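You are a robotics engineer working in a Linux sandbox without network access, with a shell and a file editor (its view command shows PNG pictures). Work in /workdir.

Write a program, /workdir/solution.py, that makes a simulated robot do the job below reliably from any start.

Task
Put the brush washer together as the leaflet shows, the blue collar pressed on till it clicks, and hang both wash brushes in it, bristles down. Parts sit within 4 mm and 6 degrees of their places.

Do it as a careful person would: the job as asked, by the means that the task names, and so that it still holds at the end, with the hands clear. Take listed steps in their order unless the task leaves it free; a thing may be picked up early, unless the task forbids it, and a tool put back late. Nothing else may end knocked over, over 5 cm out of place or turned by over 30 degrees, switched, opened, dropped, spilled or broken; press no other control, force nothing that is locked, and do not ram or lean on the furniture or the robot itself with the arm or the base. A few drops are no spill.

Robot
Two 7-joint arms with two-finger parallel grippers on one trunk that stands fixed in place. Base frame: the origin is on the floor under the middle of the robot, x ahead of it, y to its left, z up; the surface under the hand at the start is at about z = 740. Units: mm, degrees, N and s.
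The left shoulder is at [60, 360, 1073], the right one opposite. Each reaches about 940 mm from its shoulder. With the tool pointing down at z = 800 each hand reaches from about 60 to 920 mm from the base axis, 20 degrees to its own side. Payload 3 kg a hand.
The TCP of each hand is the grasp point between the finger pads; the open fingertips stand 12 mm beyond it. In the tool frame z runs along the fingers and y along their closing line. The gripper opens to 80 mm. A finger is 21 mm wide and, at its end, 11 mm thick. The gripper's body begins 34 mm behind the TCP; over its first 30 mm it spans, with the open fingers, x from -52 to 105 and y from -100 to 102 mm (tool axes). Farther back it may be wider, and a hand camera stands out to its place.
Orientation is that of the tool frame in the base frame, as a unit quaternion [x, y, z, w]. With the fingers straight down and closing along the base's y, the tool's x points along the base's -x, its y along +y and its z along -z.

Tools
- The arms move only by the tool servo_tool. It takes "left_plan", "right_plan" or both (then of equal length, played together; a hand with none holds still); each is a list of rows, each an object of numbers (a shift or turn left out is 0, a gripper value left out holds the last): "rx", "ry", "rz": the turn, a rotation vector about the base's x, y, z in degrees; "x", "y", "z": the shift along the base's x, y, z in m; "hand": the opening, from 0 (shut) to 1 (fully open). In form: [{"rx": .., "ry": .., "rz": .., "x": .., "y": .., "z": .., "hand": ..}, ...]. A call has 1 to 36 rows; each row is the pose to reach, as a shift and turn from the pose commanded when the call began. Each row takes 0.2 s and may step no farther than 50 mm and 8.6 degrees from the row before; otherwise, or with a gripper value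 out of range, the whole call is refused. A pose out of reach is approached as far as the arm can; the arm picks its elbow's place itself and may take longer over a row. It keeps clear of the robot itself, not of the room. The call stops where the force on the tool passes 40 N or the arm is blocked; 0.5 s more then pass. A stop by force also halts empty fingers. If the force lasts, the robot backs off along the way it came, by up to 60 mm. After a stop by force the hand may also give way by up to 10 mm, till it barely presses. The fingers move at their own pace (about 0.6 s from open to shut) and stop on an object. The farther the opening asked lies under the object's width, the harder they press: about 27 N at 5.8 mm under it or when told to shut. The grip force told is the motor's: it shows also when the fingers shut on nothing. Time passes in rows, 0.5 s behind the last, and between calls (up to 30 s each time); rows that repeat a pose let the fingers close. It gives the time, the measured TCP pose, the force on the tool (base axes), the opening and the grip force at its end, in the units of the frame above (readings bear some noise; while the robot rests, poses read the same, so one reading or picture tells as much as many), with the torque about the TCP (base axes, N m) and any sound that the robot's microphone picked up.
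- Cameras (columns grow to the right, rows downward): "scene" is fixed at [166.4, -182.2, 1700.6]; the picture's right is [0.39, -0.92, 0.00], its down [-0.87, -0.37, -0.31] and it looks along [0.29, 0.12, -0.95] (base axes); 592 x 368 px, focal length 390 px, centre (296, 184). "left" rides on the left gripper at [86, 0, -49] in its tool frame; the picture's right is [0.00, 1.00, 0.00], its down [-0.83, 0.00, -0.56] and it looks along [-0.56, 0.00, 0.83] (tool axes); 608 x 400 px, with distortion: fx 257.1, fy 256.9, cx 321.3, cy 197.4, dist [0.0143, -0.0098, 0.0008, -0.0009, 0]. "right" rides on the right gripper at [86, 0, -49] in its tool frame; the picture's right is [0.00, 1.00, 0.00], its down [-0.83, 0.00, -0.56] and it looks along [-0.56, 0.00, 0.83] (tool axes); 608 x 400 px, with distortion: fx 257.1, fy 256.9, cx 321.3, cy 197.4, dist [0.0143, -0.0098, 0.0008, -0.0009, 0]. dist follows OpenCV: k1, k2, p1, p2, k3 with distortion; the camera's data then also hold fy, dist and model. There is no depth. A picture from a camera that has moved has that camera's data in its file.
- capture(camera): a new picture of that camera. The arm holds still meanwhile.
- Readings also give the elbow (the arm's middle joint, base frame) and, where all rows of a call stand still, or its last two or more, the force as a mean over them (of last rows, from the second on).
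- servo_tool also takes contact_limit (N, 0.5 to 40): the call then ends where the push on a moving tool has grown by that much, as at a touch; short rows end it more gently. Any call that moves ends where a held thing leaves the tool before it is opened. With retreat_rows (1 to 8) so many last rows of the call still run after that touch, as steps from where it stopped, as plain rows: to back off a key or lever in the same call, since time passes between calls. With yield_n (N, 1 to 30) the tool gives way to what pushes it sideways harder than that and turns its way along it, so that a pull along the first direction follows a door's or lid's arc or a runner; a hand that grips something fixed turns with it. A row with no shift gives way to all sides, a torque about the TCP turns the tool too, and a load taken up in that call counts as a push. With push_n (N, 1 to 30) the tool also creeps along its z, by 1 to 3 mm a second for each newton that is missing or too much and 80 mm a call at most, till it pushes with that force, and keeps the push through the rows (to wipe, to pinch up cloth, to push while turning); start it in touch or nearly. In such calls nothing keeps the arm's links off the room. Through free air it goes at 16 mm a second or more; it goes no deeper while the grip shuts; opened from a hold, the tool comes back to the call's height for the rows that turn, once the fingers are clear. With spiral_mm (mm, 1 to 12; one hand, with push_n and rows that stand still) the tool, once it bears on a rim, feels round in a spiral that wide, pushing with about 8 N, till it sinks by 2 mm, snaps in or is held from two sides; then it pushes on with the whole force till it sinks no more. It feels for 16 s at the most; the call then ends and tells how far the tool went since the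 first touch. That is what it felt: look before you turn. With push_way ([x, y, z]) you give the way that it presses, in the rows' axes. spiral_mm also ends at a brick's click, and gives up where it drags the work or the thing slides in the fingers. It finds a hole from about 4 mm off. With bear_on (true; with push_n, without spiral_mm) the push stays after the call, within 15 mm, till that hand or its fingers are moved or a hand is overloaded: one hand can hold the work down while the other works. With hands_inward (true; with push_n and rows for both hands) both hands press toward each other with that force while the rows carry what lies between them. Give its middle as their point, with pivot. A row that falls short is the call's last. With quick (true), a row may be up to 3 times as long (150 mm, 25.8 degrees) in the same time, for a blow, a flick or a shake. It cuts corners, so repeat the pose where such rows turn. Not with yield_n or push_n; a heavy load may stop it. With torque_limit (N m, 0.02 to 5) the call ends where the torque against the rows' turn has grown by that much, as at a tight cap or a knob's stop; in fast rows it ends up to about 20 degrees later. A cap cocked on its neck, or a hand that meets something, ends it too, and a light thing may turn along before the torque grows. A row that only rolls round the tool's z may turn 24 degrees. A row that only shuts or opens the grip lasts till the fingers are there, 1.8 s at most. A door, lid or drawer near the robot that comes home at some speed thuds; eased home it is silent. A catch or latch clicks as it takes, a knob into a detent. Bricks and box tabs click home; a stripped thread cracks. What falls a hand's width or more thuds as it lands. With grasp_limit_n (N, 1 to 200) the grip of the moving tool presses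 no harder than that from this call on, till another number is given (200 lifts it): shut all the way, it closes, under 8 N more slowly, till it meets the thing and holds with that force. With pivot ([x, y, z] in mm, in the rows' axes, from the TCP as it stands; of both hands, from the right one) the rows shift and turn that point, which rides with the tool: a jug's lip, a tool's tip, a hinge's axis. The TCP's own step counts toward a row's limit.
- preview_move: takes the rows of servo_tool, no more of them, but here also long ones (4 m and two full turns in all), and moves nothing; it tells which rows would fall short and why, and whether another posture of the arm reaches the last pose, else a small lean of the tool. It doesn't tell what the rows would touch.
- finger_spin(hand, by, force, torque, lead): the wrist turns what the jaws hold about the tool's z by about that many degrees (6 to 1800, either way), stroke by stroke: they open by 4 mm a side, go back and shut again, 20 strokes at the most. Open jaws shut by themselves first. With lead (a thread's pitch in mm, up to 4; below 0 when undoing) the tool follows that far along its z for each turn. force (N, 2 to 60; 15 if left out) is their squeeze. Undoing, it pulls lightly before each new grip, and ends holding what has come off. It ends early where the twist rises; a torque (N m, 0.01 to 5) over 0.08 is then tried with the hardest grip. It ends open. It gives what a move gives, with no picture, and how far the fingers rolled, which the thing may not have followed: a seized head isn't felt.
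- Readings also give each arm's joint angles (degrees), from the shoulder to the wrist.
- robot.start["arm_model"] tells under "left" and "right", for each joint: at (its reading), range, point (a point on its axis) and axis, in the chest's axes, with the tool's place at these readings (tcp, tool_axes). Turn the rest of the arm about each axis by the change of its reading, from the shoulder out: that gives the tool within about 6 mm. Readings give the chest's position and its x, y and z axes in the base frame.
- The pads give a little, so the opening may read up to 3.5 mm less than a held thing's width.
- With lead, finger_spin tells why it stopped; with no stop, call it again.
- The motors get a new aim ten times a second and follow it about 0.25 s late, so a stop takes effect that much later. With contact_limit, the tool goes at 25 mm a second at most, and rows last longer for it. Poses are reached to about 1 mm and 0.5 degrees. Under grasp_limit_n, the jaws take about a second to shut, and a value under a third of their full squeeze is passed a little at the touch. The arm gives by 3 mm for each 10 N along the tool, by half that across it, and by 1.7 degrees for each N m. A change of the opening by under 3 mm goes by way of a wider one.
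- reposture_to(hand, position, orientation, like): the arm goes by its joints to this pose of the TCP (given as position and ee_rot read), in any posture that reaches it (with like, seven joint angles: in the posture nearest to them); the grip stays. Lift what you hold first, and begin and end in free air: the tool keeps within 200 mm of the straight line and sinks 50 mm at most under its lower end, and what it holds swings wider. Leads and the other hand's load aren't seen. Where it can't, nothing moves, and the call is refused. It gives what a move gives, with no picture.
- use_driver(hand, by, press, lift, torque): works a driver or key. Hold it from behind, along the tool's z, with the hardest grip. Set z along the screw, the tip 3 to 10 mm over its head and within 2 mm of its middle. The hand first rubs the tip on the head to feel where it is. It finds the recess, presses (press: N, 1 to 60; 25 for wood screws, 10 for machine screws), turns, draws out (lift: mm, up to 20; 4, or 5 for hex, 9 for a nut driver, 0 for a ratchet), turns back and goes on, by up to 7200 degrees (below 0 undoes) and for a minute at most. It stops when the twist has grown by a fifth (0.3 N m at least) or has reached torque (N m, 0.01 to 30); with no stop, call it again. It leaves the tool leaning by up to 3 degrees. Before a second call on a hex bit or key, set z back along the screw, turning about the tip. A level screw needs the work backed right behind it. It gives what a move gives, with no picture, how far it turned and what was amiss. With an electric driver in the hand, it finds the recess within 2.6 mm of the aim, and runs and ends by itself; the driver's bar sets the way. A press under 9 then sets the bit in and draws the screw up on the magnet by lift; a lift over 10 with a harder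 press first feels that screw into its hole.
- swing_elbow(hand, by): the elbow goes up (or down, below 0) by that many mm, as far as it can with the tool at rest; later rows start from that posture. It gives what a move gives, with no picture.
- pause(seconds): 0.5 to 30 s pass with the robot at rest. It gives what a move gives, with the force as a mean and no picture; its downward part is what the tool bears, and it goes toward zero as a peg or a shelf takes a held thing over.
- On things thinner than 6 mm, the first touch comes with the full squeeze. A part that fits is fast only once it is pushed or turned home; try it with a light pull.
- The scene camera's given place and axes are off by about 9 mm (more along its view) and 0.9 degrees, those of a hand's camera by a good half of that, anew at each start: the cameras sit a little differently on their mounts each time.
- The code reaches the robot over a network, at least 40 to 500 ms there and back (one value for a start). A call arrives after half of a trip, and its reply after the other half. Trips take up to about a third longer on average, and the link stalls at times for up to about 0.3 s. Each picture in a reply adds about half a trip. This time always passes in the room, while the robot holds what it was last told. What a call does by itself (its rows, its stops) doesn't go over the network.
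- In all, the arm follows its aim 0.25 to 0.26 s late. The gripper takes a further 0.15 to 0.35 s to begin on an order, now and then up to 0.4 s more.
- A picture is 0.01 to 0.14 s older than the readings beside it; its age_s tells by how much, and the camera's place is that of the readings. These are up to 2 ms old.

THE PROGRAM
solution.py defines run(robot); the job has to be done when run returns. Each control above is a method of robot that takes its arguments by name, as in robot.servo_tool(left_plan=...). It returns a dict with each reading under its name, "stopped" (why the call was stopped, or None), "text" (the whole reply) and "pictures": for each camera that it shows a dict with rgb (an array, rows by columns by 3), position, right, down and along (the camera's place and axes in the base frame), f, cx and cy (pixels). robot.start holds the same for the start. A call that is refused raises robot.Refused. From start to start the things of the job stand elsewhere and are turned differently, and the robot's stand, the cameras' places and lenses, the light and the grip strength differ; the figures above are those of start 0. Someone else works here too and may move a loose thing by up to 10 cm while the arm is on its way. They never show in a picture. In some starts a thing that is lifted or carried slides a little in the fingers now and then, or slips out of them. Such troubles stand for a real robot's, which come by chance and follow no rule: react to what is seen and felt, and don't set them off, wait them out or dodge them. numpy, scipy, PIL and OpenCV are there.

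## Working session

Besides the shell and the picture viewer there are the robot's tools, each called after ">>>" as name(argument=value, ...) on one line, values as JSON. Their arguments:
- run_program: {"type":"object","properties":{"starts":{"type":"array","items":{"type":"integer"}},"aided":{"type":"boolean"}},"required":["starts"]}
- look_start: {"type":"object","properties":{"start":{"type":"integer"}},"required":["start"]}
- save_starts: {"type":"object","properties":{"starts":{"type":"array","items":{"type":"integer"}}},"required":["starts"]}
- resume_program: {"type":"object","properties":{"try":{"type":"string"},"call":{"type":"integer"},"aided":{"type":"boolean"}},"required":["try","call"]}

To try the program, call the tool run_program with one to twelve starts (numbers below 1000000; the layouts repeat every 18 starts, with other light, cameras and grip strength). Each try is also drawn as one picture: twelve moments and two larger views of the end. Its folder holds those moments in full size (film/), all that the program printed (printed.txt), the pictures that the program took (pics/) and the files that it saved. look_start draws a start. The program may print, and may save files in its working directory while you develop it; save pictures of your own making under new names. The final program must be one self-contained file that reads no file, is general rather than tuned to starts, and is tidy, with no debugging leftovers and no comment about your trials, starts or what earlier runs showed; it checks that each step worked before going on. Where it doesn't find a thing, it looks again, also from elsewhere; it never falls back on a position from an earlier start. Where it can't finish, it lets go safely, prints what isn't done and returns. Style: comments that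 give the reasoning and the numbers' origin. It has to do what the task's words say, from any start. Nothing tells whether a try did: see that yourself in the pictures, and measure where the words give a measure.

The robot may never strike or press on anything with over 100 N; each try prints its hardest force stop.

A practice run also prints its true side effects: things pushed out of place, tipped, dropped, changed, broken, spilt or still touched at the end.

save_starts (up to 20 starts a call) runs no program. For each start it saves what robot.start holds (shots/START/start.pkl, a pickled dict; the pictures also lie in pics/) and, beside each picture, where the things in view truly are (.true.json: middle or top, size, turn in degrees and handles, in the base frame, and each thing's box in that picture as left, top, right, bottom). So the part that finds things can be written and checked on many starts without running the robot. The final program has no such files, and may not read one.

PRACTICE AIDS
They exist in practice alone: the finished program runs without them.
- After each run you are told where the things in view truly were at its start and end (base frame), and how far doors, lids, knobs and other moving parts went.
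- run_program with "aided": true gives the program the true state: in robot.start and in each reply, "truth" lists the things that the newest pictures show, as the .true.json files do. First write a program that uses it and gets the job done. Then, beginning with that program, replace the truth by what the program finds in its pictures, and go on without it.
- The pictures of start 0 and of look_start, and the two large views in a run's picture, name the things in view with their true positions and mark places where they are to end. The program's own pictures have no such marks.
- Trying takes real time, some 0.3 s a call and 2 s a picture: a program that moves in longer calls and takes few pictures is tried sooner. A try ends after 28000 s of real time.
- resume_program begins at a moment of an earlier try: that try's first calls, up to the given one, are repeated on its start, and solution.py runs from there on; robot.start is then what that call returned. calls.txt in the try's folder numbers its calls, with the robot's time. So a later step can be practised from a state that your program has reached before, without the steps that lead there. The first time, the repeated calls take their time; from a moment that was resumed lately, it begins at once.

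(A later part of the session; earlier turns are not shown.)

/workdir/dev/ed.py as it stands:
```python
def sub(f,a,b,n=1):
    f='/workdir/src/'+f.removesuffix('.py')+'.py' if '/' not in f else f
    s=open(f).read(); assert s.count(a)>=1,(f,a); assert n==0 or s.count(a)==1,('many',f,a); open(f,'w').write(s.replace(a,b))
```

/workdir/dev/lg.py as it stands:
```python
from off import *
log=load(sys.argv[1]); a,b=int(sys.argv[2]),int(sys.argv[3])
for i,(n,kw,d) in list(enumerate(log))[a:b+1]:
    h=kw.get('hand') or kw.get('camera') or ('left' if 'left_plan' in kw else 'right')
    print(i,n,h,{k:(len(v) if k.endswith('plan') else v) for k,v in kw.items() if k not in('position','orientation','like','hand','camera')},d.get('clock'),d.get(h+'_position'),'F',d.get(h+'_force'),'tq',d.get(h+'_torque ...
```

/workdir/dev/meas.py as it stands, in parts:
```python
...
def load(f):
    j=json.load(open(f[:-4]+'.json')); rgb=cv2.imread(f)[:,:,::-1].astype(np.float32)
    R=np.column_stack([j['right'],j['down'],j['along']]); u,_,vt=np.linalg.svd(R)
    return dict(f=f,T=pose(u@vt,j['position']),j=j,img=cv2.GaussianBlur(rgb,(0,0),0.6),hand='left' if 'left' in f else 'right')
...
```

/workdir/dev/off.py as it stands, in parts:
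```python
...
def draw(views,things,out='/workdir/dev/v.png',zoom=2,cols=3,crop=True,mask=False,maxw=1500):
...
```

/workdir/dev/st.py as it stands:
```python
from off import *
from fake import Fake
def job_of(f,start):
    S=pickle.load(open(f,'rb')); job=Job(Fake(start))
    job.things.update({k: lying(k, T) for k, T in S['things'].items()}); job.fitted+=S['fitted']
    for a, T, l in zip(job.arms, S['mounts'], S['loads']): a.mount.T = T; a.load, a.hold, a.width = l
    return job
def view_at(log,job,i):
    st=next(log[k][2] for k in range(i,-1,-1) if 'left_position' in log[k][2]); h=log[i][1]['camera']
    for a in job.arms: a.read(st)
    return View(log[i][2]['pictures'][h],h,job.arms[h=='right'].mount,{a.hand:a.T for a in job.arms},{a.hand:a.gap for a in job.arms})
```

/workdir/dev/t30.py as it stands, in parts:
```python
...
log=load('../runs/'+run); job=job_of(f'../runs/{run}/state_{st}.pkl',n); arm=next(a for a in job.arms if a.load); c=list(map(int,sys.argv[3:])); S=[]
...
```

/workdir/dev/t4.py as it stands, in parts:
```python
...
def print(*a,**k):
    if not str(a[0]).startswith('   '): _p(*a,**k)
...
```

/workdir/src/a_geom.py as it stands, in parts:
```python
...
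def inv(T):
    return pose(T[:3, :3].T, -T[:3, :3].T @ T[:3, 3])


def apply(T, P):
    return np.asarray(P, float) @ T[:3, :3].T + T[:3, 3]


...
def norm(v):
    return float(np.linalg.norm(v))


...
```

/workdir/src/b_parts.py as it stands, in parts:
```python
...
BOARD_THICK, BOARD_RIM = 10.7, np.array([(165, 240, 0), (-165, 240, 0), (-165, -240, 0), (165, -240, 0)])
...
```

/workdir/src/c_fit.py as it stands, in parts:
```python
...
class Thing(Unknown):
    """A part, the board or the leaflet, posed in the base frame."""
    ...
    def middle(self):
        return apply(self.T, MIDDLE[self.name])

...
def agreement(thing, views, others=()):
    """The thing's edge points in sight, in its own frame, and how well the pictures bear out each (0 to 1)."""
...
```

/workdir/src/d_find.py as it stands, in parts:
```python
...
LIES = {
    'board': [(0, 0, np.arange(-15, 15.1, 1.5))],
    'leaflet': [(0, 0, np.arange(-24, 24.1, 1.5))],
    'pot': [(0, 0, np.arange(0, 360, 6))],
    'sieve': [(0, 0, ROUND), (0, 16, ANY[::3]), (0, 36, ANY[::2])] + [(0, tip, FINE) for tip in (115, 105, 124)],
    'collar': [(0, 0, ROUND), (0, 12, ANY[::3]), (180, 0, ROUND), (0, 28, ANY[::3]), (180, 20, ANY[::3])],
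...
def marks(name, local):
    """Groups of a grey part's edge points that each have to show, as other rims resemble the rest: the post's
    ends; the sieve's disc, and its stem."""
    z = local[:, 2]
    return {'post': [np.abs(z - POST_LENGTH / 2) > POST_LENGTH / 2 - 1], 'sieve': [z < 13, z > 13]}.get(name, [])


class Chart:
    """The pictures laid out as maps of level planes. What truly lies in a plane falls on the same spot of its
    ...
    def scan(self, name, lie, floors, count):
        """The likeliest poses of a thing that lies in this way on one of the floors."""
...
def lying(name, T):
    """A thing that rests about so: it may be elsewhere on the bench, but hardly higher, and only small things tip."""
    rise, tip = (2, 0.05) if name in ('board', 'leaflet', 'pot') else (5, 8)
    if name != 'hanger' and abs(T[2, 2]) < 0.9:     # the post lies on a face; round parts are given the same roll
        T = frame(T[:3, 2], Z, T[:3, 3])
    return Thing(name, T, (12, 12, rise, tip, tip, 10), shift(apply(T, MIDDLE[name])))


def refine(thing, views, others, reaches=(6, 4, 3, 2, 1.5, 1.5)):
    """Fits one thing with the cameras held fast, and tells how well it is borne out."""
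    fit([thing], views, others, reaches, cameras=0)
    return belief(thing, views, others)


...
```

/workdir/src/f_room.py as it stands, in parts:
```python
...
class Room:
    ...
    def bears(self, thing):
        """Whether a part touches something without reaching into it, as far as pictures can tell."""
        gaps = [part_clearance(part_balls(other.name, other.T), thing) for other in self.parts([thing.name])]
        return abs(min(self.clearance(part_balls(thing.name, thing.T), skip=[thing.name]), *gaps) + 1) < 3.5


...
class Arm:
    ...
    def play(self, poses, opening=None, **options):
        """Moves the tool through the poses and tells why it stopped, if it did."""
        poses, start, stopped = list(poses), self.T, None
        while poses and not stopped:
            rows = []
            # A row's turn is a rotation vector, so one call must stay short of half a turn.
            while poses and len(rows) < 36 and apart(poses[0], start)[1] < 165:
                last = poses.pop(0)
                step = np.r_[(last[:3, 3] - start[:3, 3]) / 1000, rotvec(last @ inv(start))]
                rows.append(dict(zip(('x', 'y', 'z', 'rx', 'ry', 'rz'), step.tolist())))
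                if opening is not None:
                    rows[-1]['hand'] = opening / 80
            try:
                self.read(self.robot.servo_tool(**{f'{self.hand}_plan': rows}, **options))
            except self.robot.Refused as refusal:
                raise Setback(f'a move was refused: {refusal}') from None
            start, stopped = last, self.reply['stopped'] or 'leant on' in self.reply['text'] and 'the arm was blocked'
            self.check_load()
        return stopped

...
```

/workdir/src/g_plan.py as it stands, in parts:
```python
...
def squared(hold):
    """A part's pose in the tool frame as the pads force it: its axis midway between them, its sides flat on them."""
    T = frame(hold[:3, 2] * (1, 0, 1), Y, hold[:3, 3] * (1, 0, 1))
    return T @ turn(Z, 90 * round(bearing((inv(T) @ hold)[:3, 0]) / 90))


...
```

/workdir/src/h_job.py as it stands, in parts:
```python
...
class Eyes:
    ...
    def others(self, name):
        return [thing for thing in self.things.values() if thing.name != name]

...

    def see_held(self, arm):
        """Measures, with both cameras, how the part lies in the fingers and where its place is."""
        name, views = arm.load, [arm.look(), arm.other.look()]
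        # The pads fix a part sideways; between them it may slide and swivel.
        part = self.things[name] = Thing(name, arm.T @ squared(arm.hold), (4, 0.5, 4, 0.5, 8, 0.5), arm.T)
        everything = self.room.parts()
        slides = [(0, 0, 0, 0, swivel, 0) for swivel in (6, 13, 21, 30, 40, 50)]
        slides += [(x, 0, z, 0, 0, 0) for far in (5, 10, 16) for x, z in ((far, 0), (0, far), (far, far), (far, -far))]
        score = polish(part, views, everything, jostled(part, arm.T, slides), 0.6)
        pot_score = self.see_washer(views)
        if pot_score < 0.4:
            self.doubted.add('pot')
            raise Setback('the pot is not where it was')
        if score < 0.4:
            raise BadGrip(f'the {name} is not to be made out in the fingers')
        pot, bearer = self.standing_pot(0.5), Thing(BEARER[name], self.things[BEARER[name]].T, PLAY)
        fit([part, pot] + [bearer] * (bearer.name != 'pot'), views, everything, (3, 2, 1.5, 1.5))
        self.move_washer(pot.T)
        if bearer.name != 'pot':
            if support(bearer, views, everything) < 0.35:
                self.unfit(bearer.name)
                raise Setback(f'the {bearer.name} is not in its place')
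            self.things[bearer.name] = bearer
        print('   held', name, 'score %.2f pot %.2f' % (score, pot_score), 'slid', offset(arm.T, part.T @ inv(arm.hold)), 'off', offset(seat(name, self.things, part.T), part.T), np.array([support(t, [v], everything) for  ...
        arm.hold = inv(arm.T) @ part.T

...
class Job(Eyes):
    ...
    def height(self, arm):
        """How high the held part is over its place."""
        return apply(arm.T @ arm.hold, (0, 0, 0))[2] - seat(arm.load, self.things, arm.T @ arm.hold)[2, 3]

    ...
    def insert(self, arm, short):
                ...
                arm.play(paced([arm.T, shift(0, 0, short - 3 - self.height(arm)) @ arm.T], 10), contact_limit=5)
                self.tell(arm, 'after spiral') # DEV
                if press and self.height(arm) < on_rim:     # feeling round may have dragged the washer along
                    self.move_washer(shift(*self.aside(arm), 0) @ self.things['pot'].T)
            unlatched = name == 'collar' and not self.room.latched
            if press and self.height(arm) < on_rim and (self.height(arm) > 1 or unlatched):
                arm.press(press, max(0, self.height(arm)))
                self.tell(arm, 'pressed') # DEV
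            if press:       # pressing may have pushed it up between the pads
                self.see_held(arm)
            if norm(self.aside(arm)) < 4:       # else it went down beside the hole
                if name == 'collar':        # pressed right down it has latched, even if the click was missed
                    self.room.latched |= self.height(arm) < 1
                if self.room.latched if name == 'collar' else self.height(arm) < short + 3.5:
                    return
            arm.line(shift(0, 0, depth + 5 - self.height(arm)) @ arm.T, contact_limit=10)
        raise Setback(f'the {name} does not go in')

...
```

>>> run_program(starts=[102,103,104,105,106,107,108,109,110,111,112,113])

```text
start 102: the program ran to its end; ended at 468 s after 200 calls; force stops 0; side effects: none; picture: runs/037_start102/film.png
truly, at the start (base frame, mm): washer pot middle [542.0, 151.0, 789.0], turned 132.0 degrees; scrub sieve middle [474.0, 381.0, 789.0], turned -2.0 degrees; square post middle [657.0, 144.0, 764.0], turned -98.0 degrees; brush hanger middle [658.0, -35.0, 764.0], turned 55.0 degrees; green wash brush middle [497.0, -57.0, 765.0], turned -90.0 degrees; yellow wash brush middle [497.0, 8.0, 765.0], turned -90.0 degrees; splash collar middle [633.0, 366.0, 763.0], turned -23.0 degrees; brush washer leaflet middle [863.0, 67.0, 873.0], turned -93.0 degrees; brush washer board middle [547.0, 139.0, 753.0], turned -90.0 degrees
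truly, at the end (base frame, mm): washer pot middle [542.0, 151.0, 789.0], turned 132.0 degrees; scrub sieve middle [550.0, 143.0, 805.0], turned -98.0 degrees; square post middle [509.0, 187.0, 831.0], turned -138.0 degrees; brush hanger middle [537.0, 157.0, 886.0], turned 132.0 degrees; green wash brush middle [561.0, 130.0, 878.0], turned -177.0 degrees; yellow wash brush middle [539.0, 154.0, 879.0], turned -63.0 degrees; splash collar middle [549.0, 143.0, 832.0], turned -61.0 degrees
The brush washer is put together, with both brushes in it.
calls 201 pictures 78 real 916 cpu 135

start 103: the program ran to its end; ended at 535 s after 208 calls; force stops 0; side effects: none; picture: runs/037_start103/film.png
truly, at the start (base frame, mm): washer pot middle [442.0, 88.0, 789.0], turned 86.0 degrees; scrub sieve middle [384.0, 249.0, 790.0], turned -95.0 degrees; square post middle [658.0, 82.0, 764.0], turned -16.0 degrees; brush hanger middle [636.0, -189.0, 753.0], turned 2.0 degrees; green wash brush middle [504.0, -124.0, 765.0], turned -88.0 degrees; yellow wash brush middle [502.0, -59.0, 765.0], turned -88.0 degrees; splash collar middle [690.0, 305.0, 760.0], turned 108.0 degrees; brush washer board middle [548.0, 73.0, 753.0], turned -88.0 degrees
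truly, at the end (base frame, mm): washer pot middle [441.0, 88.0, 789.0], turned 86.0 degrees; scrub sieve middle [441.0, 76.0, 805.0], turned -61.0 degrees; square post middle [445.0, 137.0, 831.0], turned -94.0 degrees; brush hanger middle [442.0, 96.0, 886.0], turned 86.0 degrees; green wash brush middle [439.0, 59.0, 878.0], turned -166.0 degrees; yellow wash brush middle [441.0, 93.0, 879.0], turned -123.0 degrees; splash collar middle [440.0, 77.0, 832.0], turned 113.0 degrees
The brush washer is put together, with both brushes in it.
calls 209 pictures 80 real 949 cpu 148

start 104: the program ran to its end; ended at 550 s after 214 calls; force stops 0; side effects: none; picture: runs/037_start104/film.png
truly, at the start (base frame, mm): washer pot middle [509.0, 47.0, 789.0], turned -50.0 degrees; scrub sieve middle [581.0, 297.0, 790.0], turned -122.0 degrees; square post middle [713.0, 57.0, 764.0], turned 0.0 degrees; brush hanger middle [595.0, -175.0, 764.0], turned 3.0 degrees; green wash brush middle [537.0, -129.0, 765.0], turned -95.0 degrees; yellow wash brush middle [542.0, -64.0, 765.0], turned -95.0 degrees; splash collar middle [742.0, 205.0, 763.0], turned 131.0 degrees; brush washer board middle [603.0, 62.0, 753.0], turned -95.0 degrees
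truly, at the end (base frame, mm): washer pot middle [509.0, 47.0, 789.0], turned -50.0 degrees; scrub sieve middle [502.0, 56.0, 805.0], turned 160.0 degrees; square post middle [541.0, 10.0, 831.0], turned 130.0 degrees; brush hanger middle [514.0, 41.0, 886.0], turned -50.0 degrees; green wash brush middle [491.0, 69.0, 878.0], turned -12.0 degrees; yellow wash brush middle [512.0, 44.0, 879.0], turned -25.0 degrees; splash collar middle [502.0, 56.0, 832.0], turned 111.0 degrees
The brush washer is put together, with both brushes in it.
calls 215 pictures 87 real 996 cpu 153

start 105: the program ran to its end; ended at 663 s after 240 calls; force stops 0; side effects: none; picture: runs/037_start105/film.png
truly, at the start (base frame, mm): washer pot middle [549.0, 38.0, 789.0], turned -95.0 degrees; scrub sieve middle [630.0, 277.0, 785.0], turned -87.0 degrees; square post middle [743.0, 17.0, 764.0], turned -15.0 degrees; brush hanger middle [675.0, -3.0, 764.0], turned -67.0 degrees; green wash brush middle [586.0, -185.0, 765.0], turned -90.0 degrees; yellow wash brush middle [585.0, -120.0, 765.0], turned -90.0 degrees; splash collar middle [775.0, 183.0, 763.0], turned 23.0 degrees; brush washer board middle [633.0, 11.0, 753.0], turned -90.0 degrees
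truly, at the end (base frame, mm): washer pot middle [549.0, 37.0, 789.0], turned -95.0 degrees; scrub sieve middle [550.0, 49.0, 805.0], turned 179.0 degrees; square post middle [545.0, -12.0, 831.0], turned 85.0 degrees; brush hanger middle [548.0, 29.0, 886.0], turned -95.0 degrees; green wash brush middle [551.0, 67.0, 878.0], turned -20.0 degrees; yellow wash brush middle [549.0, 32.0, 879.0], turned -51.0 degrees; splash collar middle [550.0, 49.0, 832.0], turned 21.0 degrees
post: the post can be neither gripped nor dragged
post: the post has slipped out of the fingers
hanger: the hanger has slipped out of the fingers
The brush washer is put together, with both brushes in it.
calls 241 pictures 99 real 1081 cpu 176

start 106: the program ran to its end; ended at 502 s after 216 calls; force stops 0; side effects: none; picture: runs/037_start106/film.png
truly, at the start (base frame, mm): washer pot middle [605.0, 11.0, 789.0], turned 41.0 degrees; scrub sieve middle [547.0, 184.0, 793.0], turned -156.0 degrees; square post middle [715.0, -20.0, 764.0], turned -85.0 degrees; brush hanger middle [770.0, -144.0, 761.0], turned -81.0 degrees; green wash brush middle [539.0, -206.0, 765.0], turned -95.0 degrees; yellow wash brush middle [545.0, -142.0, 765.0], turned -95.0 degrees; splash collar middle [668.0, 245.0, 760.0], turned -95.0 degrees; brush washer board middle [605.0, -16.0, 753.0], turned -95.0 degrees; brush washer leaflet middle [925.0, 5.0, 873.0], turned -84.0 degrees
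truly, at the end (base frame, mm): washer pot middle [605.0, 11.0, 789.0], turned 41.0 degrees; scrub sieve middle [596.0, 3.0, 805.0], turned -174.0 degrees; square post middle [642.0, 43.0, 831.0], turned 131.0 degrees; brush hanger middle [611.0, 16.0, 886.0], turned 41.0 degrees; green wash brush middle [582.0, -9.0, 878.0], turned 148.0 degrees; yellow wash brush middle [607.0, 13.0, 879.0], turned 155.0 degrees; splash collar middle [596.0, 3.0, 832.0], turned -132.0 degrees
sieve: the sieve is not where it was
post: the post has slipped out of the fingers
The brush washer is put together, with both brushes in it.
calls 217 pictures 87 real 1104 cpu 219

start 107: the program ran to its end; ended at 505 s after 213 calls; force stops 0; side effects: none; picture: runs/037_start107/film.png
truly, at the start (base frame, mm): washer pot middle [562.0, 20.0, 789.0], turned -168.0 degrees; scrub sieve middle [404.0, 132.0, 783.0], turned 1.0 degrees; square post middle [700.0, 58.0, 764.0], turned 54.0 degrees; brush hanger middle [723.0, -135.0, 764.0], turned 93.0 degrees; green wash brush middle [536.0, -139.0, 765.0], turned -91.0 degrees; yellow wash brush middle [537.0, -74.0, 765.0], turned -91.0 degrees; splash collar middle [707.0, 270.0, 763.0], turned -17.0 degrees; brush washer board middle [590.0, 55.0, 753.0], turned -91.0 degrees
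truly, at the end (base frame, mm): washer pot middle [553.0, 25.0, 789.0], turned -171.0 degrees; scrub sieve middle [566.0, 27.0, 805.0], turned -84.0 degrees; square post middle [505.0, 18.0, 831.0], turned 9.0 degrees; brush hanger middle [546.0, 24.0, 886.0], turned -171.0 degrees; green wash brush middle [583.0, 30.0, 878.0], turned -66.0 degrees; yellow wash brush middle [549.0, 25.0, 879.0], turned -36.0 degrees; splash collar middle [565.0, 27.0, 832.0], turned 10.0 degrees
The brush washer is put together, with both brushes in it.
calls 214 pictures 86 real 1051 cpu 178

start 108: the program ran to its end; ended at 466 s after 205 calls; force stops 0; side effects: none; picture: runs/037_start108/film.png
truly, at the start (base frame, mm): washer pot middle [480.0, -82.0, 789.0], turned 158.0 degrees; scrub sieve middle [403.0, 193.0, 783.0], turned -23.0 degrees; square post middle [595.0, -62.0, 764.0], turned 101.0 degrees; brush hanger middle [627.0, -254.0, 764.0], turned -46.0 degrees; green wash brush middle [435.0, -262.0, 765.0], turned -90.0 degrees; yellow wash brush middle [435.0, -197.0, 765.0], turned -90.0 degrees; splash collar middle [566.0, 155.0, 763.0], turned -107.0 degrees; brush washer board middle [485.0, -66.0, 753.0], turned -90.0 degrees; brush washer leaflet middle [832.0, -85.0, 873.0], turned -85.0 degrees
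truly, at the end (base frame, mm): washer pot middle [479.0, -83.0, 789.0], turned 158.0 degrees; scrub sieve middle [489.0, -88.0, 805.0], turned 14.0 degrees; square post middle [434.0, -64.0, 831.0], turned -112.0 degrees; brush hanger middle [472.0, -80.0, 886.0], turned 158.0 degrees; green wash brush middle [507.0, -94.0, 878.0], turned -160.0 degrees; yellow wash brush middle [474.0, -80.0, 879.0], turned -97.0 degrees; splash collar middle [490.0, -87.0, 832.0], turned -99.0 degrees
The brush washer is put together, with both brushes in it.
calls 206 pictures 84 real 915 cpu 131

start 109: the program ran to its end; ended at 497 s after 195 calls; force stops 0; side effects: none; picture: runs/037_start109/film.png
truly, at the start (base frame, mm): washer pot middle [659.0, 124.0, 789.0], turned 92.0 degrees; scrub sieve middle [612.0, 327.0, 789.0], turned 94.0 degrees; square post middle [765.0, 95.0, 764.0], turned -94.0 degrees; brush hanger middle [539.0, 13.0, 764.0], turned 168.0 degrees; green wash brush middle [606.0, -106.0, 765.0], turned -90.0 degrees; yellow wash brush middle [606.0, -41.0, 765.0], turned -90.0 degrees; splash collar middle [794.0, 318.0, 761.0], turned -34.0 degrees; brush washer board middle [655.0, 90.0, 753.0], turned -90.0 degrees
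truly, at the end (base frame, mm): washer pot middle [659.0, 125.0, 789.0], turned 92.0 degrees; scrub sieve middle [660.0, 113.0, 805.0], turned 39.0 degrees; square post middle [657.0, 174.0, 831.0], turned 2.0 degrees; brush hanger middle [659.0, 133.0, 886.0], turned 92.0 degrees; green wash brush middle [661.0, 95.0, 878.0], turned 154.0 degrees; yellow wash brush middle [658.0, 129.0, 879.0], turned 165.0 degrees; splash collar middle [659.0, 113.0, 832.0], turned -57.0 degrees
The brush washer is put together, with both brushes in it.
calls 196 pictures 79 real 937 cpu 133

start 110: the program ran to its end; ended at 524 s after 214 calls; force stops 0; side effects: none; picture: runs/037_start110/film.png
truly, at the start (base frame, mm): washer pot middle [435.0, -13.0, 789.0], turned -30.0 degrees; scrub sieve middle [479.0, 200.0, 793.0], turned 123.0 degrees; square post middle [660.0, 5.0, 764.0], turned -13.0 degrees; brush hanger middle [504.0, -287.0, 759.0], turned -73.0 degrees; green wash brush middle [504.0, -199.0, 765.0], turned -89.0 degrees; yellow wash brush middle [503.0, -134.0, 765.0], turned -89.0 degrees; splash collar middle [642.0, 255.0, 761.0], turned 132.0 degrees; brush washer board middle [550.0, -2.0, 753.0], turned -89.0 degrees; brush washer leaflet middle [870.0, 84.0, 873.0], turned -99.0 degrees
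truly, at the end (base frame, mm): washer pot middle [435.0, -13.0, 789.0], turned -30.0 degrees; scrub sieve middle [425.0, -7.0, 805.0], turned 70.0 degrees; square post middle [478.0, -37.0, 831.0], turned 150.0 degrees; brush hanger middle [442.0, -17.0, 886.0], turned -30.0 degrees; green wash brush middle [409.0, 2.0, 878.0], turned 17.0 degrees; yellow wash brush middle [438.0, -16.0, 879.0], turned -15.0 degrees; splash collar middle [425.0, -7.0, 832.0], turned 78.0 degrees
The brush washer is put together, with both brushes in it.
calls 215 pictures 85 real 973 cpu 155

start 111: the program ran to its end; ended at 434 s after 182 calls; force stops 0; side effects: none; picture: runs/037_start111/film.png
truly, at the start (base frame, mm): washer pot middle [657.0, 104.0, 789.0], turned 98.0 degrees; scrub sieve middle [493.0, 206.0, 789.0], turned -163.0 degrees; square post middle [764.0, 121.0, 764.0], turned 101.0 degrees; brush hanger middle [605.0, -189.0, 753.0], turned -28.0 degrees; green wash brush middle [601.0, -78.0, 765.0], turned -91.0 degrees; yellow wash brush middle [603.0, -13.0, 765.0], turned -91.0 degrees; splash collar middle [788.0, 361.0, 760.0], turned -77.0 degrees; brush washer board middle [654.0, 117.0, 753.0], turned -91.0 degrees
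truly, at the end (base frame, mm): washer pot middle [657.0, 104.0, 789.0], turned 98.0 degrees; scrub sieve middle [659.0, 92.0, 805.0], turned 80.0 degrees; square post middle [650.0, 152.0, 831.0], turned -82.0 degrees; brush hanger middle [656.0, 112.0, 886.0], turned 98.0 degrees; green wash brush middle [662.0, 74.0, 878.0], turned 173.0 degrees; yellow wash brush middle [657.0, 109.0, 879.0], turned 174.0 degrees; splash collar middle [659.0, 92.0, 832.0], turned -98.0 degrees
The brush washer is put together, with both brushes in it.
calls 183 pictures 73 real 867 cpu 129

start 112: the program ran to its end; ended at 626 s after 236 calls; force stops 0; side effects: none; picture: runs/037_start112/film.png
truly, at the start (base frame, mm): washer pot middle [474.0, 87.0, 789.0], turned -17.0 degrees; scrub sieve middle [440.0, 278.0, 789.0], turned -33.0 degrees; square post middle [706.0, 83.0, 764.0], turned -6.0 degrees; brush hanger middle [723.0, -56.0, 764.0], turned 138.0 degrees; green wash brush middle [538.0, -110.0, 765.0], turned -93.0 degrees; yellow wash brush middle [541.0, -45.0, 765.0], turned -93.0 degrees; splash collar middle [701.0, 303.0, 763.0], turned -156.0 degrees; brush washer board middle [596.0, 83.0, 753.0], turned -93.0 degrees; brush washer leaflet middle [916.0, -17.0, 873.0], turned -97.0 degrees
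truly, at the end (base frame, mm): washer pot middle [475.0, 86.0, 789.0], turned -17.0 degrees; scrub sieve middle [464.0, 90.0, 805.0], turned -72.0 degrees; brush hanger middle [482.0, 84.0, 886.0], turned -17.0 degrees; green wash brush middle [446.0, 95.0, 878.0], turned 110.0 degrees; yellow wash brush middle [478.0, 85.0, 879.0], turned -3.0 degrees; splash collar middle [464.0, 90.0, 832.0], turned 170.0 degrees
truly, parts that move: teal mailer right front ear turns from 90 (shut) to 0 (open) degrees: -0 at the start, -0 to -0 on the way, -0 at the end; teal mailer front wall turns from 90 (shut) to 0 (open) degrees: 0 at the start, 0 to 0 on the way, 0 at the end
hanger: the hanger has slipped out of the fingers
The brush washer is put together, with both brushes in it.
calls 237 pictures 92 real 1044 cpu 171

start 113: the program ran to its end; ended at 742 s after 348 calls; force stops 0; side effects: none; picture: runs/037_start113/film.png
truly, at the start (base frame, mm): washer pot middle [521.0, 91.0, 789.0], turned -66.0 degrees; scrub sieve middle [419.0, 306.0, 785.0], turned -149.0 degrees; square post middle [701.0, 83.0, 764.0], turned -10.0 degrees; brush hanger middle [793.0, 27.0, 753.0], turned -86.0 degrees; green wash brush middle [541.0, -117.0, 765.0], turned -90.0 degrees; yellow wash brush middle [542.0, -52.0, 765.0], turned -90.0 degrees; splash collar middle [703.0, 332.0, 761.0], turned 65.0 degrees; brush washer board middle [591.0, 78.0, 753.0], turned -90.0 degrees; brush washer leaflet middle [955.0, 119.0, 873.0], turned -88.0 degrees
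truly, at the end (base frame, mm): washer pot middle [521.0, 91.0, 789.0], turned -66.0 degrees; scrub sieve middle [517.0, 101.0, 805.0], turned 162.0 degrees; square post middle [541.0, 46.0, 831.0], turned 114.0 degrees; brush hanger middle [525.0, 84.0, 886.0], turned -66.0 degrees; green wash brush middle [510.0, 118.0, 878.0], turned -27.0 degrees; yellow wash brush middle [523.0, 87.0, 879.0], turned -17.0 degrees; splash collar middle [517.0, 102.0, 832.0], turned 42.0 degrees
post: the post does not go in
post: the post does not go in
The brush washer is put together, with both brushes in it.
calls 349 pictures 153 real 1219 cpu 185
```

```bash
cd /workdir; grep -E "spot post|plan post|^post" runs/037_start105/log.txt | cut -c1-130; echo; grep -E "lowered|spiral|pressed" runs/037_start107/log.txt | cut -c1-110 | head -12; echo; grep -n -E "calibrated|plan post|held post|hover|lowered|spiral|pressed|watcher|^post" runs/037_start113/log.txt | awk '/calibrated/{print} /plan post/{f=1} f' | head -24 | sed 's/  */ /g' | cut -c1-185
```

```text
   spot post 0.75 (array([499.58,  42.41, 747.04]), array([ 0.09,  1.  , -0.  ]))
post: the post can be neither gripped nor dragged
   spot post 0.75 (array([745.68,  16.51, 762.38]), array([ 0., -1.,  0.]))
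   plan post right cost 6.1 grip at [ 7.  0. 86.] along [-0.87  0.   -0.48] x [-0.48  0.    0.87]
post: the post has slipped out of the fingers
   spot post 0.68 (array([745.7 ,  13.49, 763.58]), array([-0.01,  1.  ,  0.  ]))
   plan post right cost 5.8 grip at [-7.  0. 86.] along [ 0.87 -0.   -0.48] x [ 0.48 -0.    0.87]

   lowered h 1.3 off [ 0.26 -0.9   0.   -0.24  0.28  0.  ] F [ 0.9 -0.6  1.1] tq [-0.02  0.03  0.01] gap 11.9 
   lowered h 0.5 off [-0.09  0.17  0.   -0.03 -0.16 -0.  ] F [-0.7  1.6 -1.3] tq [-0.2   0.    0.01] gap 57.6 
   lowered h 33.5 off [ 0.7  -0.6   0.   -0.48 -0.09  0.1 ] F [-0.4 -1.   0. ] tq [-0.02  0.01  0.  ] gap 9.4 
   lowered h 33.7 off [-0.08  0.51 -0.    0.2  -0.05  0.13] F [0.5 0.  0.2] tq [-0.06 -0.03 -0.06] gap 9.4 {'s
   spiral h 0.7 off [ 7.16 -2.65  0.    0.94  0.58 -1.22] F [-0.26 -0.91  6.25] tq [-0.25 -0.07 -0.13] gap 9.4
   after spiral h 0.5 off [ 7.87 -7.11  0.    0.23  0.04 -0.95] F [-1.5  0.2  0.8] tq [-0.04  0.14 -0.08] gap 
   lowered h 34.9 off [ 0.2  -0.52  0.   -0.12 -0.01  0.17] F [-0.6 -0.1  0.2] tq [0.03 0.04 0.02] gap 9.4 {'s
   spiral h 1.0 off [-0.73  0.9  -0.    0.18 -0.03 -0.  ] F [-0.71  0.08  4.43] tq [ 0.04 -0.03 -0.01] gap 9.4
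   after spiral h 1.0 off [-0.81  1.02 -0.    0.18 -0.03 -0.  ] F [ 0.  -0.1 -0.2] tq [0.01 0.03 0.03] gap 9.4
   pressed h 1.0 off [ 0.21  0.07  0.    0.18 -0.03 -0.  ] F [-0.4  0.5  0.3] tq [ 0.02  0.03 -0.01] gap 9.4 {
   lowered h 1.9 off [-0.23 -0.65 -0.    0.07  0.29  0.08] F [ 0.9 -0.3  0.3] tq [ 0.02 -0.02  0.01] gap 18.4 
   pressed h 1.9 off [-0.99 -0.43 -0.   -0.14  0.54  0.08] F [-0.2 -0.5  0.9] tq [-0.01  0.   -0.03] gap 18.4 

3:calibrated 0.59 [array([ 1.17, -2.13, -6.46, -0.04, 0.43, -0.16]), array([-2.22, -3.05, -2.33, 0.87, -0.71, -0.92])] [516.42 100.93 750.46] [591.57 77.34 749.43]
42: plan post right cost 5.1 grip at [-7. 0. 86.] along [ 0.84 0. -0.54] x [-0.54 0. -0.84]
46: watcher [138.12 239.52 111.77] jaw [-0.91 -0.41 0.01] [ 26.1 27.8 -21.4 105.5 43.1 71.3 -137.4]
47: held post score 0.63 pot 0.73 slid [ 0.8 -0.01 -0.33 -0.11 0.28 0.17] off [-2.46 1.86 72.53 0.71 0.58 0.19] [0.46 0.7 0.79 0.66]
49: held post score 0.65 pot 0.68 slid [ 1.62 0.27 0.82 0.17 0.26 -0.28] off [-1.5 -0.67 39.65 -0.59 0.27 -0.08] [0.57 0.64 0.7 0.62]
50: held post score 0.67 pot 0.67 slid [-0.24 0.08 -0.7 -0.03 -1.25 0.05] off [ 0.9 -0.16 38.47 -0.04 -1.09 0.03] [0.61 0.68 0.68 0.63]
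51: held post score 0.68 pot 0.67 slid [ 0.09 -0.12 -0.13 0.03 0.12 -0.05] off [ 0.8 -0.24 36.77 0.19 -0.17 -0.05] [0.6 0.7 0.67 0.64]
52: hover h 36.3 off [-0.13 0.15 0. -0.33 -0.02 -0.08] F [-0.56 -0.01 -0.38] tq [ 0.01 0.01 -0.02] gap 9.2 {}
53: lowered h 1.1 off [ 0.55 0.19 -0. -0.03 -0.31 -0.06] F [-0.7 0.5 0.6] tq [0.08 0.05 0. ] gap 9.2 {'stopped in row 5 (right hand)': "the force on the tool changed by as much as was a
54: pressed h 1.1 off [ 0.51 0.09 -0. -0.03 -0.31 -0.06] F [-1.3 -0.4 0. ] tq [0.01 0.02 0.04] gap 9.2 {'stopped in row 7 (right hand)': "the force on the tool changed by as much as was
55: held post score 0.60 pot 0.69 slid [ -0.79 -0.08 4.25 -0.18 -11.56 0.26] off [ 22.32 0.3 2.22 0.31 -11.88 0.14] [0.7 0.27 0.75 0.57]
56: held post score 0.65 pot 0.74 slid [ 0.66 0.13 -3.56 -0. 11.44 -0.07] off [-19.62 0.25 43.62 -0.11 11.13 0.03] [0.56 0.67 0.78 0.63]
57: held post score 0.67 pot 0.67 slid [-1.79 -0.06 -0.43 0.15 1.01 -0.19] off [-2. -0.94 38.27 -0.23 1.1 0.28] [0.6 0.68 0.64 0.63]
58: held post score 0.69 pot 0.67 slid [ 0.16 -0.09 -0.31 -0.02 -0.69 0.04] off [ 0.62 0.53 36.96 -0.02 -0.66 -0.3 ] [0.58 0.7 0.65 0.64]
59: hover h 36.8 off [-0.18 0.8 0. 0.25 -0.05 -0.05] F [ 0.22 -0.06 -0.47] tq [ 0.02 -0.01 0.01] gap 9.2 {}
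60: lowered h 1.8 off [ 0.42 -0.01 -0. 0.16 0.08 -0.03] F [-0.6 1.1 0.5] tq [0.05 0. 0. ] gap 9.2 {'stopped in row 5 (right hand)': "the force on the tool changed by as much as was aske
61: pressed h 1.8 off [ 0.66 -0.02 -0. 0.25 -0.05 -0.05] F [ 0.2 -0.3 0.5] tq [ 0. 0.02 -0.02] gap 9.2 {'stopped in row 7 (right hand)': "the force on the tool changed by as much as was
62: held post score 0.62 pot 0.68 slid [ -0.66 0.17 4.08 -0.19 -11.41 0.29] off [ 21.82 0.41 2.87 0.59 -11.45 -0.04] [0.72 0.29 0.74 0.58]
63: held post score 0.67 pot 0.75 slid [ 1.42 -0.1 -3.24 0.15 11.04 -0.24] off [-20.72 0.25 43.99 -0.47 10.69 -0.28] [0.58 0.67 0.8 0.65]
64: held post score 0.66 pot 0.67 slid [-0.99 0.09 -0.03 0.06 1.31 -0.09] off [-1.6 -1.2 36.75 -0.01 1.31 0.19] [0.59 0.66 0.66 0.62]
65: held post score 0.67 pot 0.68 slid [-0.24 0.12 -0.57 -0.01 -0.94 0.01] off [-0.2 0.21 37.65 0.14 -0.76 0.05] [0.57 0.71 0.68 0.65]
66: hover h 36.8 off [ 0.69 -0.06 -0. -0.2 -0.06 0.08] F [-0.14 -0.22 -0.12] tq [-0.01 -0.02 0. ] gap 9.2 {}
67: lowered h 1.4 off [ 0.83 0.01 -0. -0.07 0.02 0.04] F [ 0. -0.3 -0.3] tq [0.01 0. 0.02] gap 9.2 {'stopped in row 5 (right hand)': "the force on the tool changed by as much as was ask
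68: pressed h 1.4 off [ 0.96 -0.05 -0. -0.06 -0.09 0.16] F [-0.5 0.3 0.6] tq [ 0.02 0.03 -0.02] gap 9.2 {'stopped in row 6 (right hand)': "the force on the tool changed by as much as wa
```

```bash
cd /workdir/dev; cat t30.py; grep -n -E "^-- call|^!!" ../runs/037_start113/log.txt | cut -c1-70 | sed -n 5,12p; python lg.py ../runs/037_start113 86 112 | cut -c1-40 | tr '\n' ';' | sed 's/{} None//g; s/servo_tool//g'
```

```text
# replay see_held with the scores of all trials
from st import *
import st as _s
run,st=sys.argv[1],int(sys.argv[2]); n=int(run.split('start')[1])%18
log=load('../runs/'+run); job=job_of(f'../runs/{run}/state_{st}.pkl',n); arm=next(a for a in job.arms if a.load); c=list(map(int,sys.argv[3:])); S=[]
G=Job.see_held.__globals__; _ref=G['refine']
def ref(thing,views,others,*a):
    s=_ref(thing,views,others,*a); loc,ag=agreement(thing,views,others); m=marks(thing.name,loc)
    print('     trial %.2f'%s, offset(thing.guess,thing.T), 'support %.2f'%(ag.sum()/(len(ag)+8)), [(int(k.sum()),round(float(ag[k].sum()),1)) for k in m]); return s
G['refine']=ref
for a,b in zip(c[::2],c[1::2]):
    V=[view_at(log,job,a),view_at(log,job,b)]; arm.look=lambda:V[0]; arm.other.look=lambda:V[1]
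    T0=arm.T@arm.hold
    job.see_held(arm)
draw(V,[Thing(arm.load,T0)],zoom=4,cols=2,out='w.png'); a=cv2.imread('w.png'); draw(V,[job.things[arm.load]],zoom=4,cols=2,out='w.png'); b=cv2.imread('w.png')
cv2.imwrite('v.png',np.hstack([cv2.resize(i,None,fx=600/i.shape[0],fy=600/i.shape[0]) for i in (a,b)]))
33:-- call 69 clock 201.3 cpu 87 ['sieve']
41:-- call 80 clock 223.1 cpu 89 ['sieve', 'collar']
48:-- call 92 clock 266.4 cpu 102 ['sieve', 'collar']
78:!! setback at call 152 [('left', None, 79.5, array([629.7, 200.3, 9
79:-- call 153 clock 266.4 cpu 112 ['sieve', 'collar']
84:-- call 163 clock 371.8 cpu 119 ['sieve', 'collar']
112:!! setback at call 216 [('left', None, 79.5, array([628.9, 200. , 
113:-- call 217 clock 371.8 cpu 128 ['sieve', 'collar']
86  right {'right_plan': 4} 24;87  right {'right_plan': 7, 'c;88  right {'right_plan': 23} 2;89  right {'right_plan': 7} 25;90  left {'left_plan': 20} 266;91 capture right  None F None tq ;92 capture left  None F None tq N;93  right {'right_plan': 6, 'c;94 capture right  None F None tq ;95 capture left  None F None tq N;96  right {'right_plan': 3, 'c;97 capture right  None F None tq ;98 capture left  None F None tq N;99  right {'right_plan': 3, 'c;100 capture right  None F None tq;101 capture left  None F None tq ;102  right {'right_plan': 3, ';103  right {'right_plan': 6, ';104  right {'right_plan': 8, ';105 capture right  None F None tq;106 capture left  None F None tq ;107  right {'right_plan': 6, ';108  right {'right_plan': 6, ';109 capture right  None F None tq;110 capture left  None F None tq ;111  right {'right_plan': 6, ';112 capture right  None F None tq;
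```

```bash
cd /workdir/dev; OMP_NUM_THREADS=1 python t30.py 037_start113 92 94 95 97 98 100 101 105 106 2>&1 | sed 's/  */ /g' | cut -c1-130 | tail -n 33 | awk 'NR<10 || /held/'
```

```text
 trial 0.35 [-6.73 0.82 -6.04 0.31 5.31 -0.01] support 0.35 [(4, 4.0)]
 trial 0.60 [ 21.09 0.47 0.79 0.21 -11.01 -0. ] support 0.60 [(0, 0.0)]
 trial 0.24 [-29.51 1.37 2.01 0.63 16.96 -0.01] support 0.24 [(12, 6.7)]
 trial 0.60 [ 20.62 0.47 1.14 0.22 -10.58 -0.01] support 0.60 [(0, 0.0)]
 trial 0.11 [-60.55 -0.24 18.96 -0.09 43.47 0. ] support 0.14 [(34, 10.5)]
 trial 0.59 [17.01 0.49 0.72 0.26 -6.8 -0.01] support 0.59 [(0, 0.0)]
 trial 0.11 [-70.19 0.43 28.27 0.3 56.59 -0.09] support 0.18 [(37, 8.5)]
 trial 0.06 [-42.96 1.27 -7.81 0.78 43.24 0.02] support 0.18 [(27, 3.0)]
 trial 0.56 [ 1.69 0.01 0.09 -0.06 -0.98 0. ] support 0.56 [(0, 0.0)]
 held post score 0.60 pot 0.69 slid [ -0.79 -0.08 4.25 -0.18 -11.56 0.26] off [ 22.32 0.3 2.22 0.31 -11.88 0.14] [0.7 0.27 0.75 0.
```

View /workdir/dev/v.png

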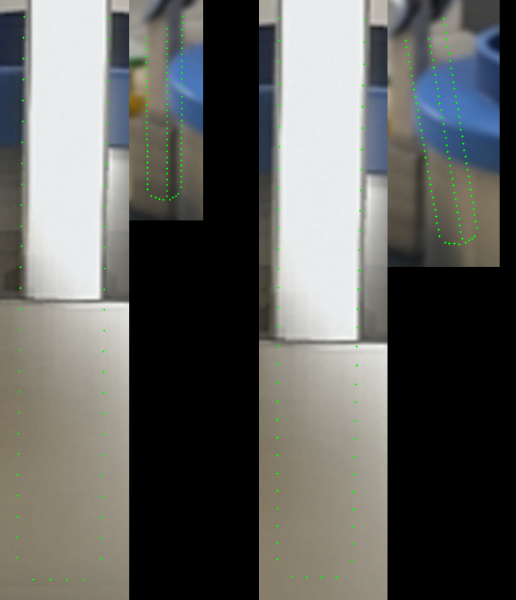

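```bash
cd /workdir/dev; cat > t46.py <<'EOF'
# large measured slides, and whether the next look took them back
import glob,re,sys,numpy as np
for pat in sys.argv[1:]:
  for f in sorted(glob.glob(f'../runs/{pat}_start*/log.txt')):
    H=[]; prev=''
    for l in open(f):
        if m:=re.match(r'   held (\w+) score (\S+) pot \S+ slid \[(.*?)\] off \[(.*?)\] \[(.*?)\]',l):
            H.append((m[1],float(m[2]),np.array(m[3].split(),float),prev,m[5].split()[:2],float(m[4].split()[2])))
        prev=l.split()[0] if l.strip() else ''
    out=[]
    for a,b in zip(H,H[1:]+[None]):
        s=a[2]
        if np.hypot(s[0],s[2])>4 or abs(s[4])>4:
            back=b is not None and b[0]==a[0] and np.linalg.norm((s+b[2])[[0,2,4]])<0.5*np.linalg.norm(s[[0,2,4]])
            out.append('%s@%s h%.0f %.2f%s (%.0f,%.0f,%.0f°)%s'%(a[0][:4],a[3][:5],a[5],a[1],a[4],s[0],s[2],s[4],' BACK' if back else ''))
    if out: print(f.split('/')[2].replace('_start',':'),' | '.join(out[:3]).replace("'",''),'...' *(len(out)>3))
EOF
python t46.py 026 032 033 034 035 036 037 | cut -c1-200
```

```text
026:69 post@lower h13 0.71[0.78, 0.64] (-12,-7,1°) | post@watch h61 0.87[0.87, 0.81] (11,7,-0°) 
026:71 post@-- h38 0.63[0.22, 0.67] (-3,3,-0°) 
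032:54 post@after h38 0.68[0.66, 0.74] (-1,-0,4°) | post@after h38 0.70[0.54, 0.8] (2,-5,3°) 
033:81 hang@watch h56 0.84[0.89, 0.79] (0,7,-8°) 
033:83 hang@watch h51 0.71[0.77, 0.65] (-3,11,-4°) 
033:86 gree@watch h139 0.77[0.73, 0.77] (-0,1,-5°) 
033:89 post@watch h78 0.74[0.19, 0.77] (2,0,4°) | post@lower h-6 0.63[0.26, 0.61] (-6,4,-0°) 
034:54 post@-- h35 0.64[0.76, 0.55] (5,4,1°) 
035:54 gree@watch h141 0.72[0.75, 0.7] (-1,0,-5°) 
035:60 post@press h-5 0.69[0.34, 0.73] (-5,4,0°) 
035:62 yell@watch h140 0.74[0.73, 0.74] (0,0,-4°) 
035:64 post@press h-4 0.73[0.64, 0.67] (-5,2,-0°) 
036:93 post@watch h78 0.82[0.8, 0.8] (-4,-2,0°) | hang@watch h62 0.79[0.78, 0.76] (1,0,-4°) 
036:94 coll@watch h42 0.74[0.75, 0.79] (1,6,0°) 
037:105 post@lower h-9 0.67[0.52, 0.64] (-5,3,-1°) 
037:107 post@after h0 0.47[0.7, 0.26] (-3,0,10°) BACK | post@held h40 0.54[0.66, 0.46] (-2,1,-10°) | post@held h42 0.58[0.45, 0.61] (5,-1,-1°) 
037:110 gree@watch h138 0.80[0.77, 0.77] (0,2,-4°) 
037:111 post@-- h34 0.75[0.67, 0.76] (5,4,-0°) 
037:113 post@press h2 0.60[0.7, 0.27] (-1,4,-12°) BACK | post@held h44 0.65[0.56, 0.67] (1,-4,11°) | post@press h3 0.62[0.72, 0.29] (-1,4,-11°) BACK ...
```

```bash
cd /workdir/dev; cat > /tmp/e.py <<'EOF'
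from ed import *
sub('h_job', "    def see_held(self, arm):", "    def see_held(self, arm, sunk=False):")
sub('h_job', """        # The pads fix a part sideways; between them it may slide and swivel.
        part = self.things[name] = Thing(name, arm.T @ squared(arm.hold), (4, 0.5, 4, 0.5, 8, 0.5), arm.T)
""", """        # The pads fix a part sideways; between them it may slide and, unless it is sunk in its hole, swivel.
        give = (4, 0.5, 4, 0.5, 1 if sunk else 8, 0.5)
        part = self.things[name] = Thing(name, arm.T @ squared(arm.hold), give, arm.T)
""")
sub('h_job', "for swivel in (6, 13, 21, 30, 40, 50)]", "for swivel in (6, 13, 21, 30, 40, 50) if not sunk]")
sub('h_job', """between the pads
                self.see_held(arm)
""", """between the pads
                self.see_held(arm, sunk=self.height(arm) < on_rim)
""")
EOF
PYTHONPATH=. python /tmp/e.py; sed -i 's/    job.see_held(arm)$/    job.see_held(arm, sunk=job.height(arm)<5)/' t30.py; export OMP_NUM_THREADS=1; python t30.py 037_start113 92 94 95 97 98 100 101 105 106 2>&1 | sed 's/  */ /g' | cut -c1-130 | tail -n 1
cat > t47.py <<'EOF'
from st import *
run='../runs/'+sys.argv[1]; n=int(run.split('start')[1])%18; log=load(run)
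fs=sorted(glob.glob(run+'/state_*.pkl'),key=lambda f:int(f.split('_')[-1][:-4])); f=fs[1]; job=job_of(f,n); k=int(f.split('_')[-1][:-4])
c=[i for i in range(k+1) if log[i][0]=='capture']; V=[view_at(log,job,i) for i in c[-8:-5]+c[-4:-1]+c[-10:-8]+[c[-5],c[-1]]]
old=job.things.pop('post'); known=job.others('post'); b=job.things['board'].middle[:2]; lv=job.things['board'].T[2,3]; B=inv(job.things['board'].T)
ch=Chart('post',V[-6:],known,(b-(230,480),b+(300,480)))
for T in ch.scan('post',LIES['post'][0],[lv,lv-BOARD_THICK,lv+8],8):
    th=lying('post',T); s=refine(th,V,known); loc,ag=agreement(th,V,known); m=marks('post',loc)[0]
    print('%.2f'%s,apply(B,th.middle).round(),job.room.bears(th),len(ag),int(m.sum()),ag[m].sum().round(1))
draw(V,[old]+known[:1],zoom=2,cols=5,maxw=1200)
EOF
python t47.py 037_start105
```

```text
 held post score 0.61 pot 0.69 slid [-5.43 -0.13 8.15 -0.2 -0.35 0.31] off [11.33 0.27 1.18 0.34 -0.66 0.15] [0.74 0.35 0.75 0.59]
0.67 [110.   5.  12.] True 1647 208 121.5
0.08 [-226. -411.    9.] True 353 52 8.3
0.75 [-134.   33.   -5.] False 431 62 28.4
0.33 [112. -21.  -6.] False 792 66 16.2
0.36 [ -27. -196.   -0.] False 736 83 29.0
0.16 [-24. 154.  -3.] False 875 76 31.1
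0.38 [111.  26.  -5.] False 844 86 24.6
0.25 [-117.  244.   -5.] True 729 80 19.2
```

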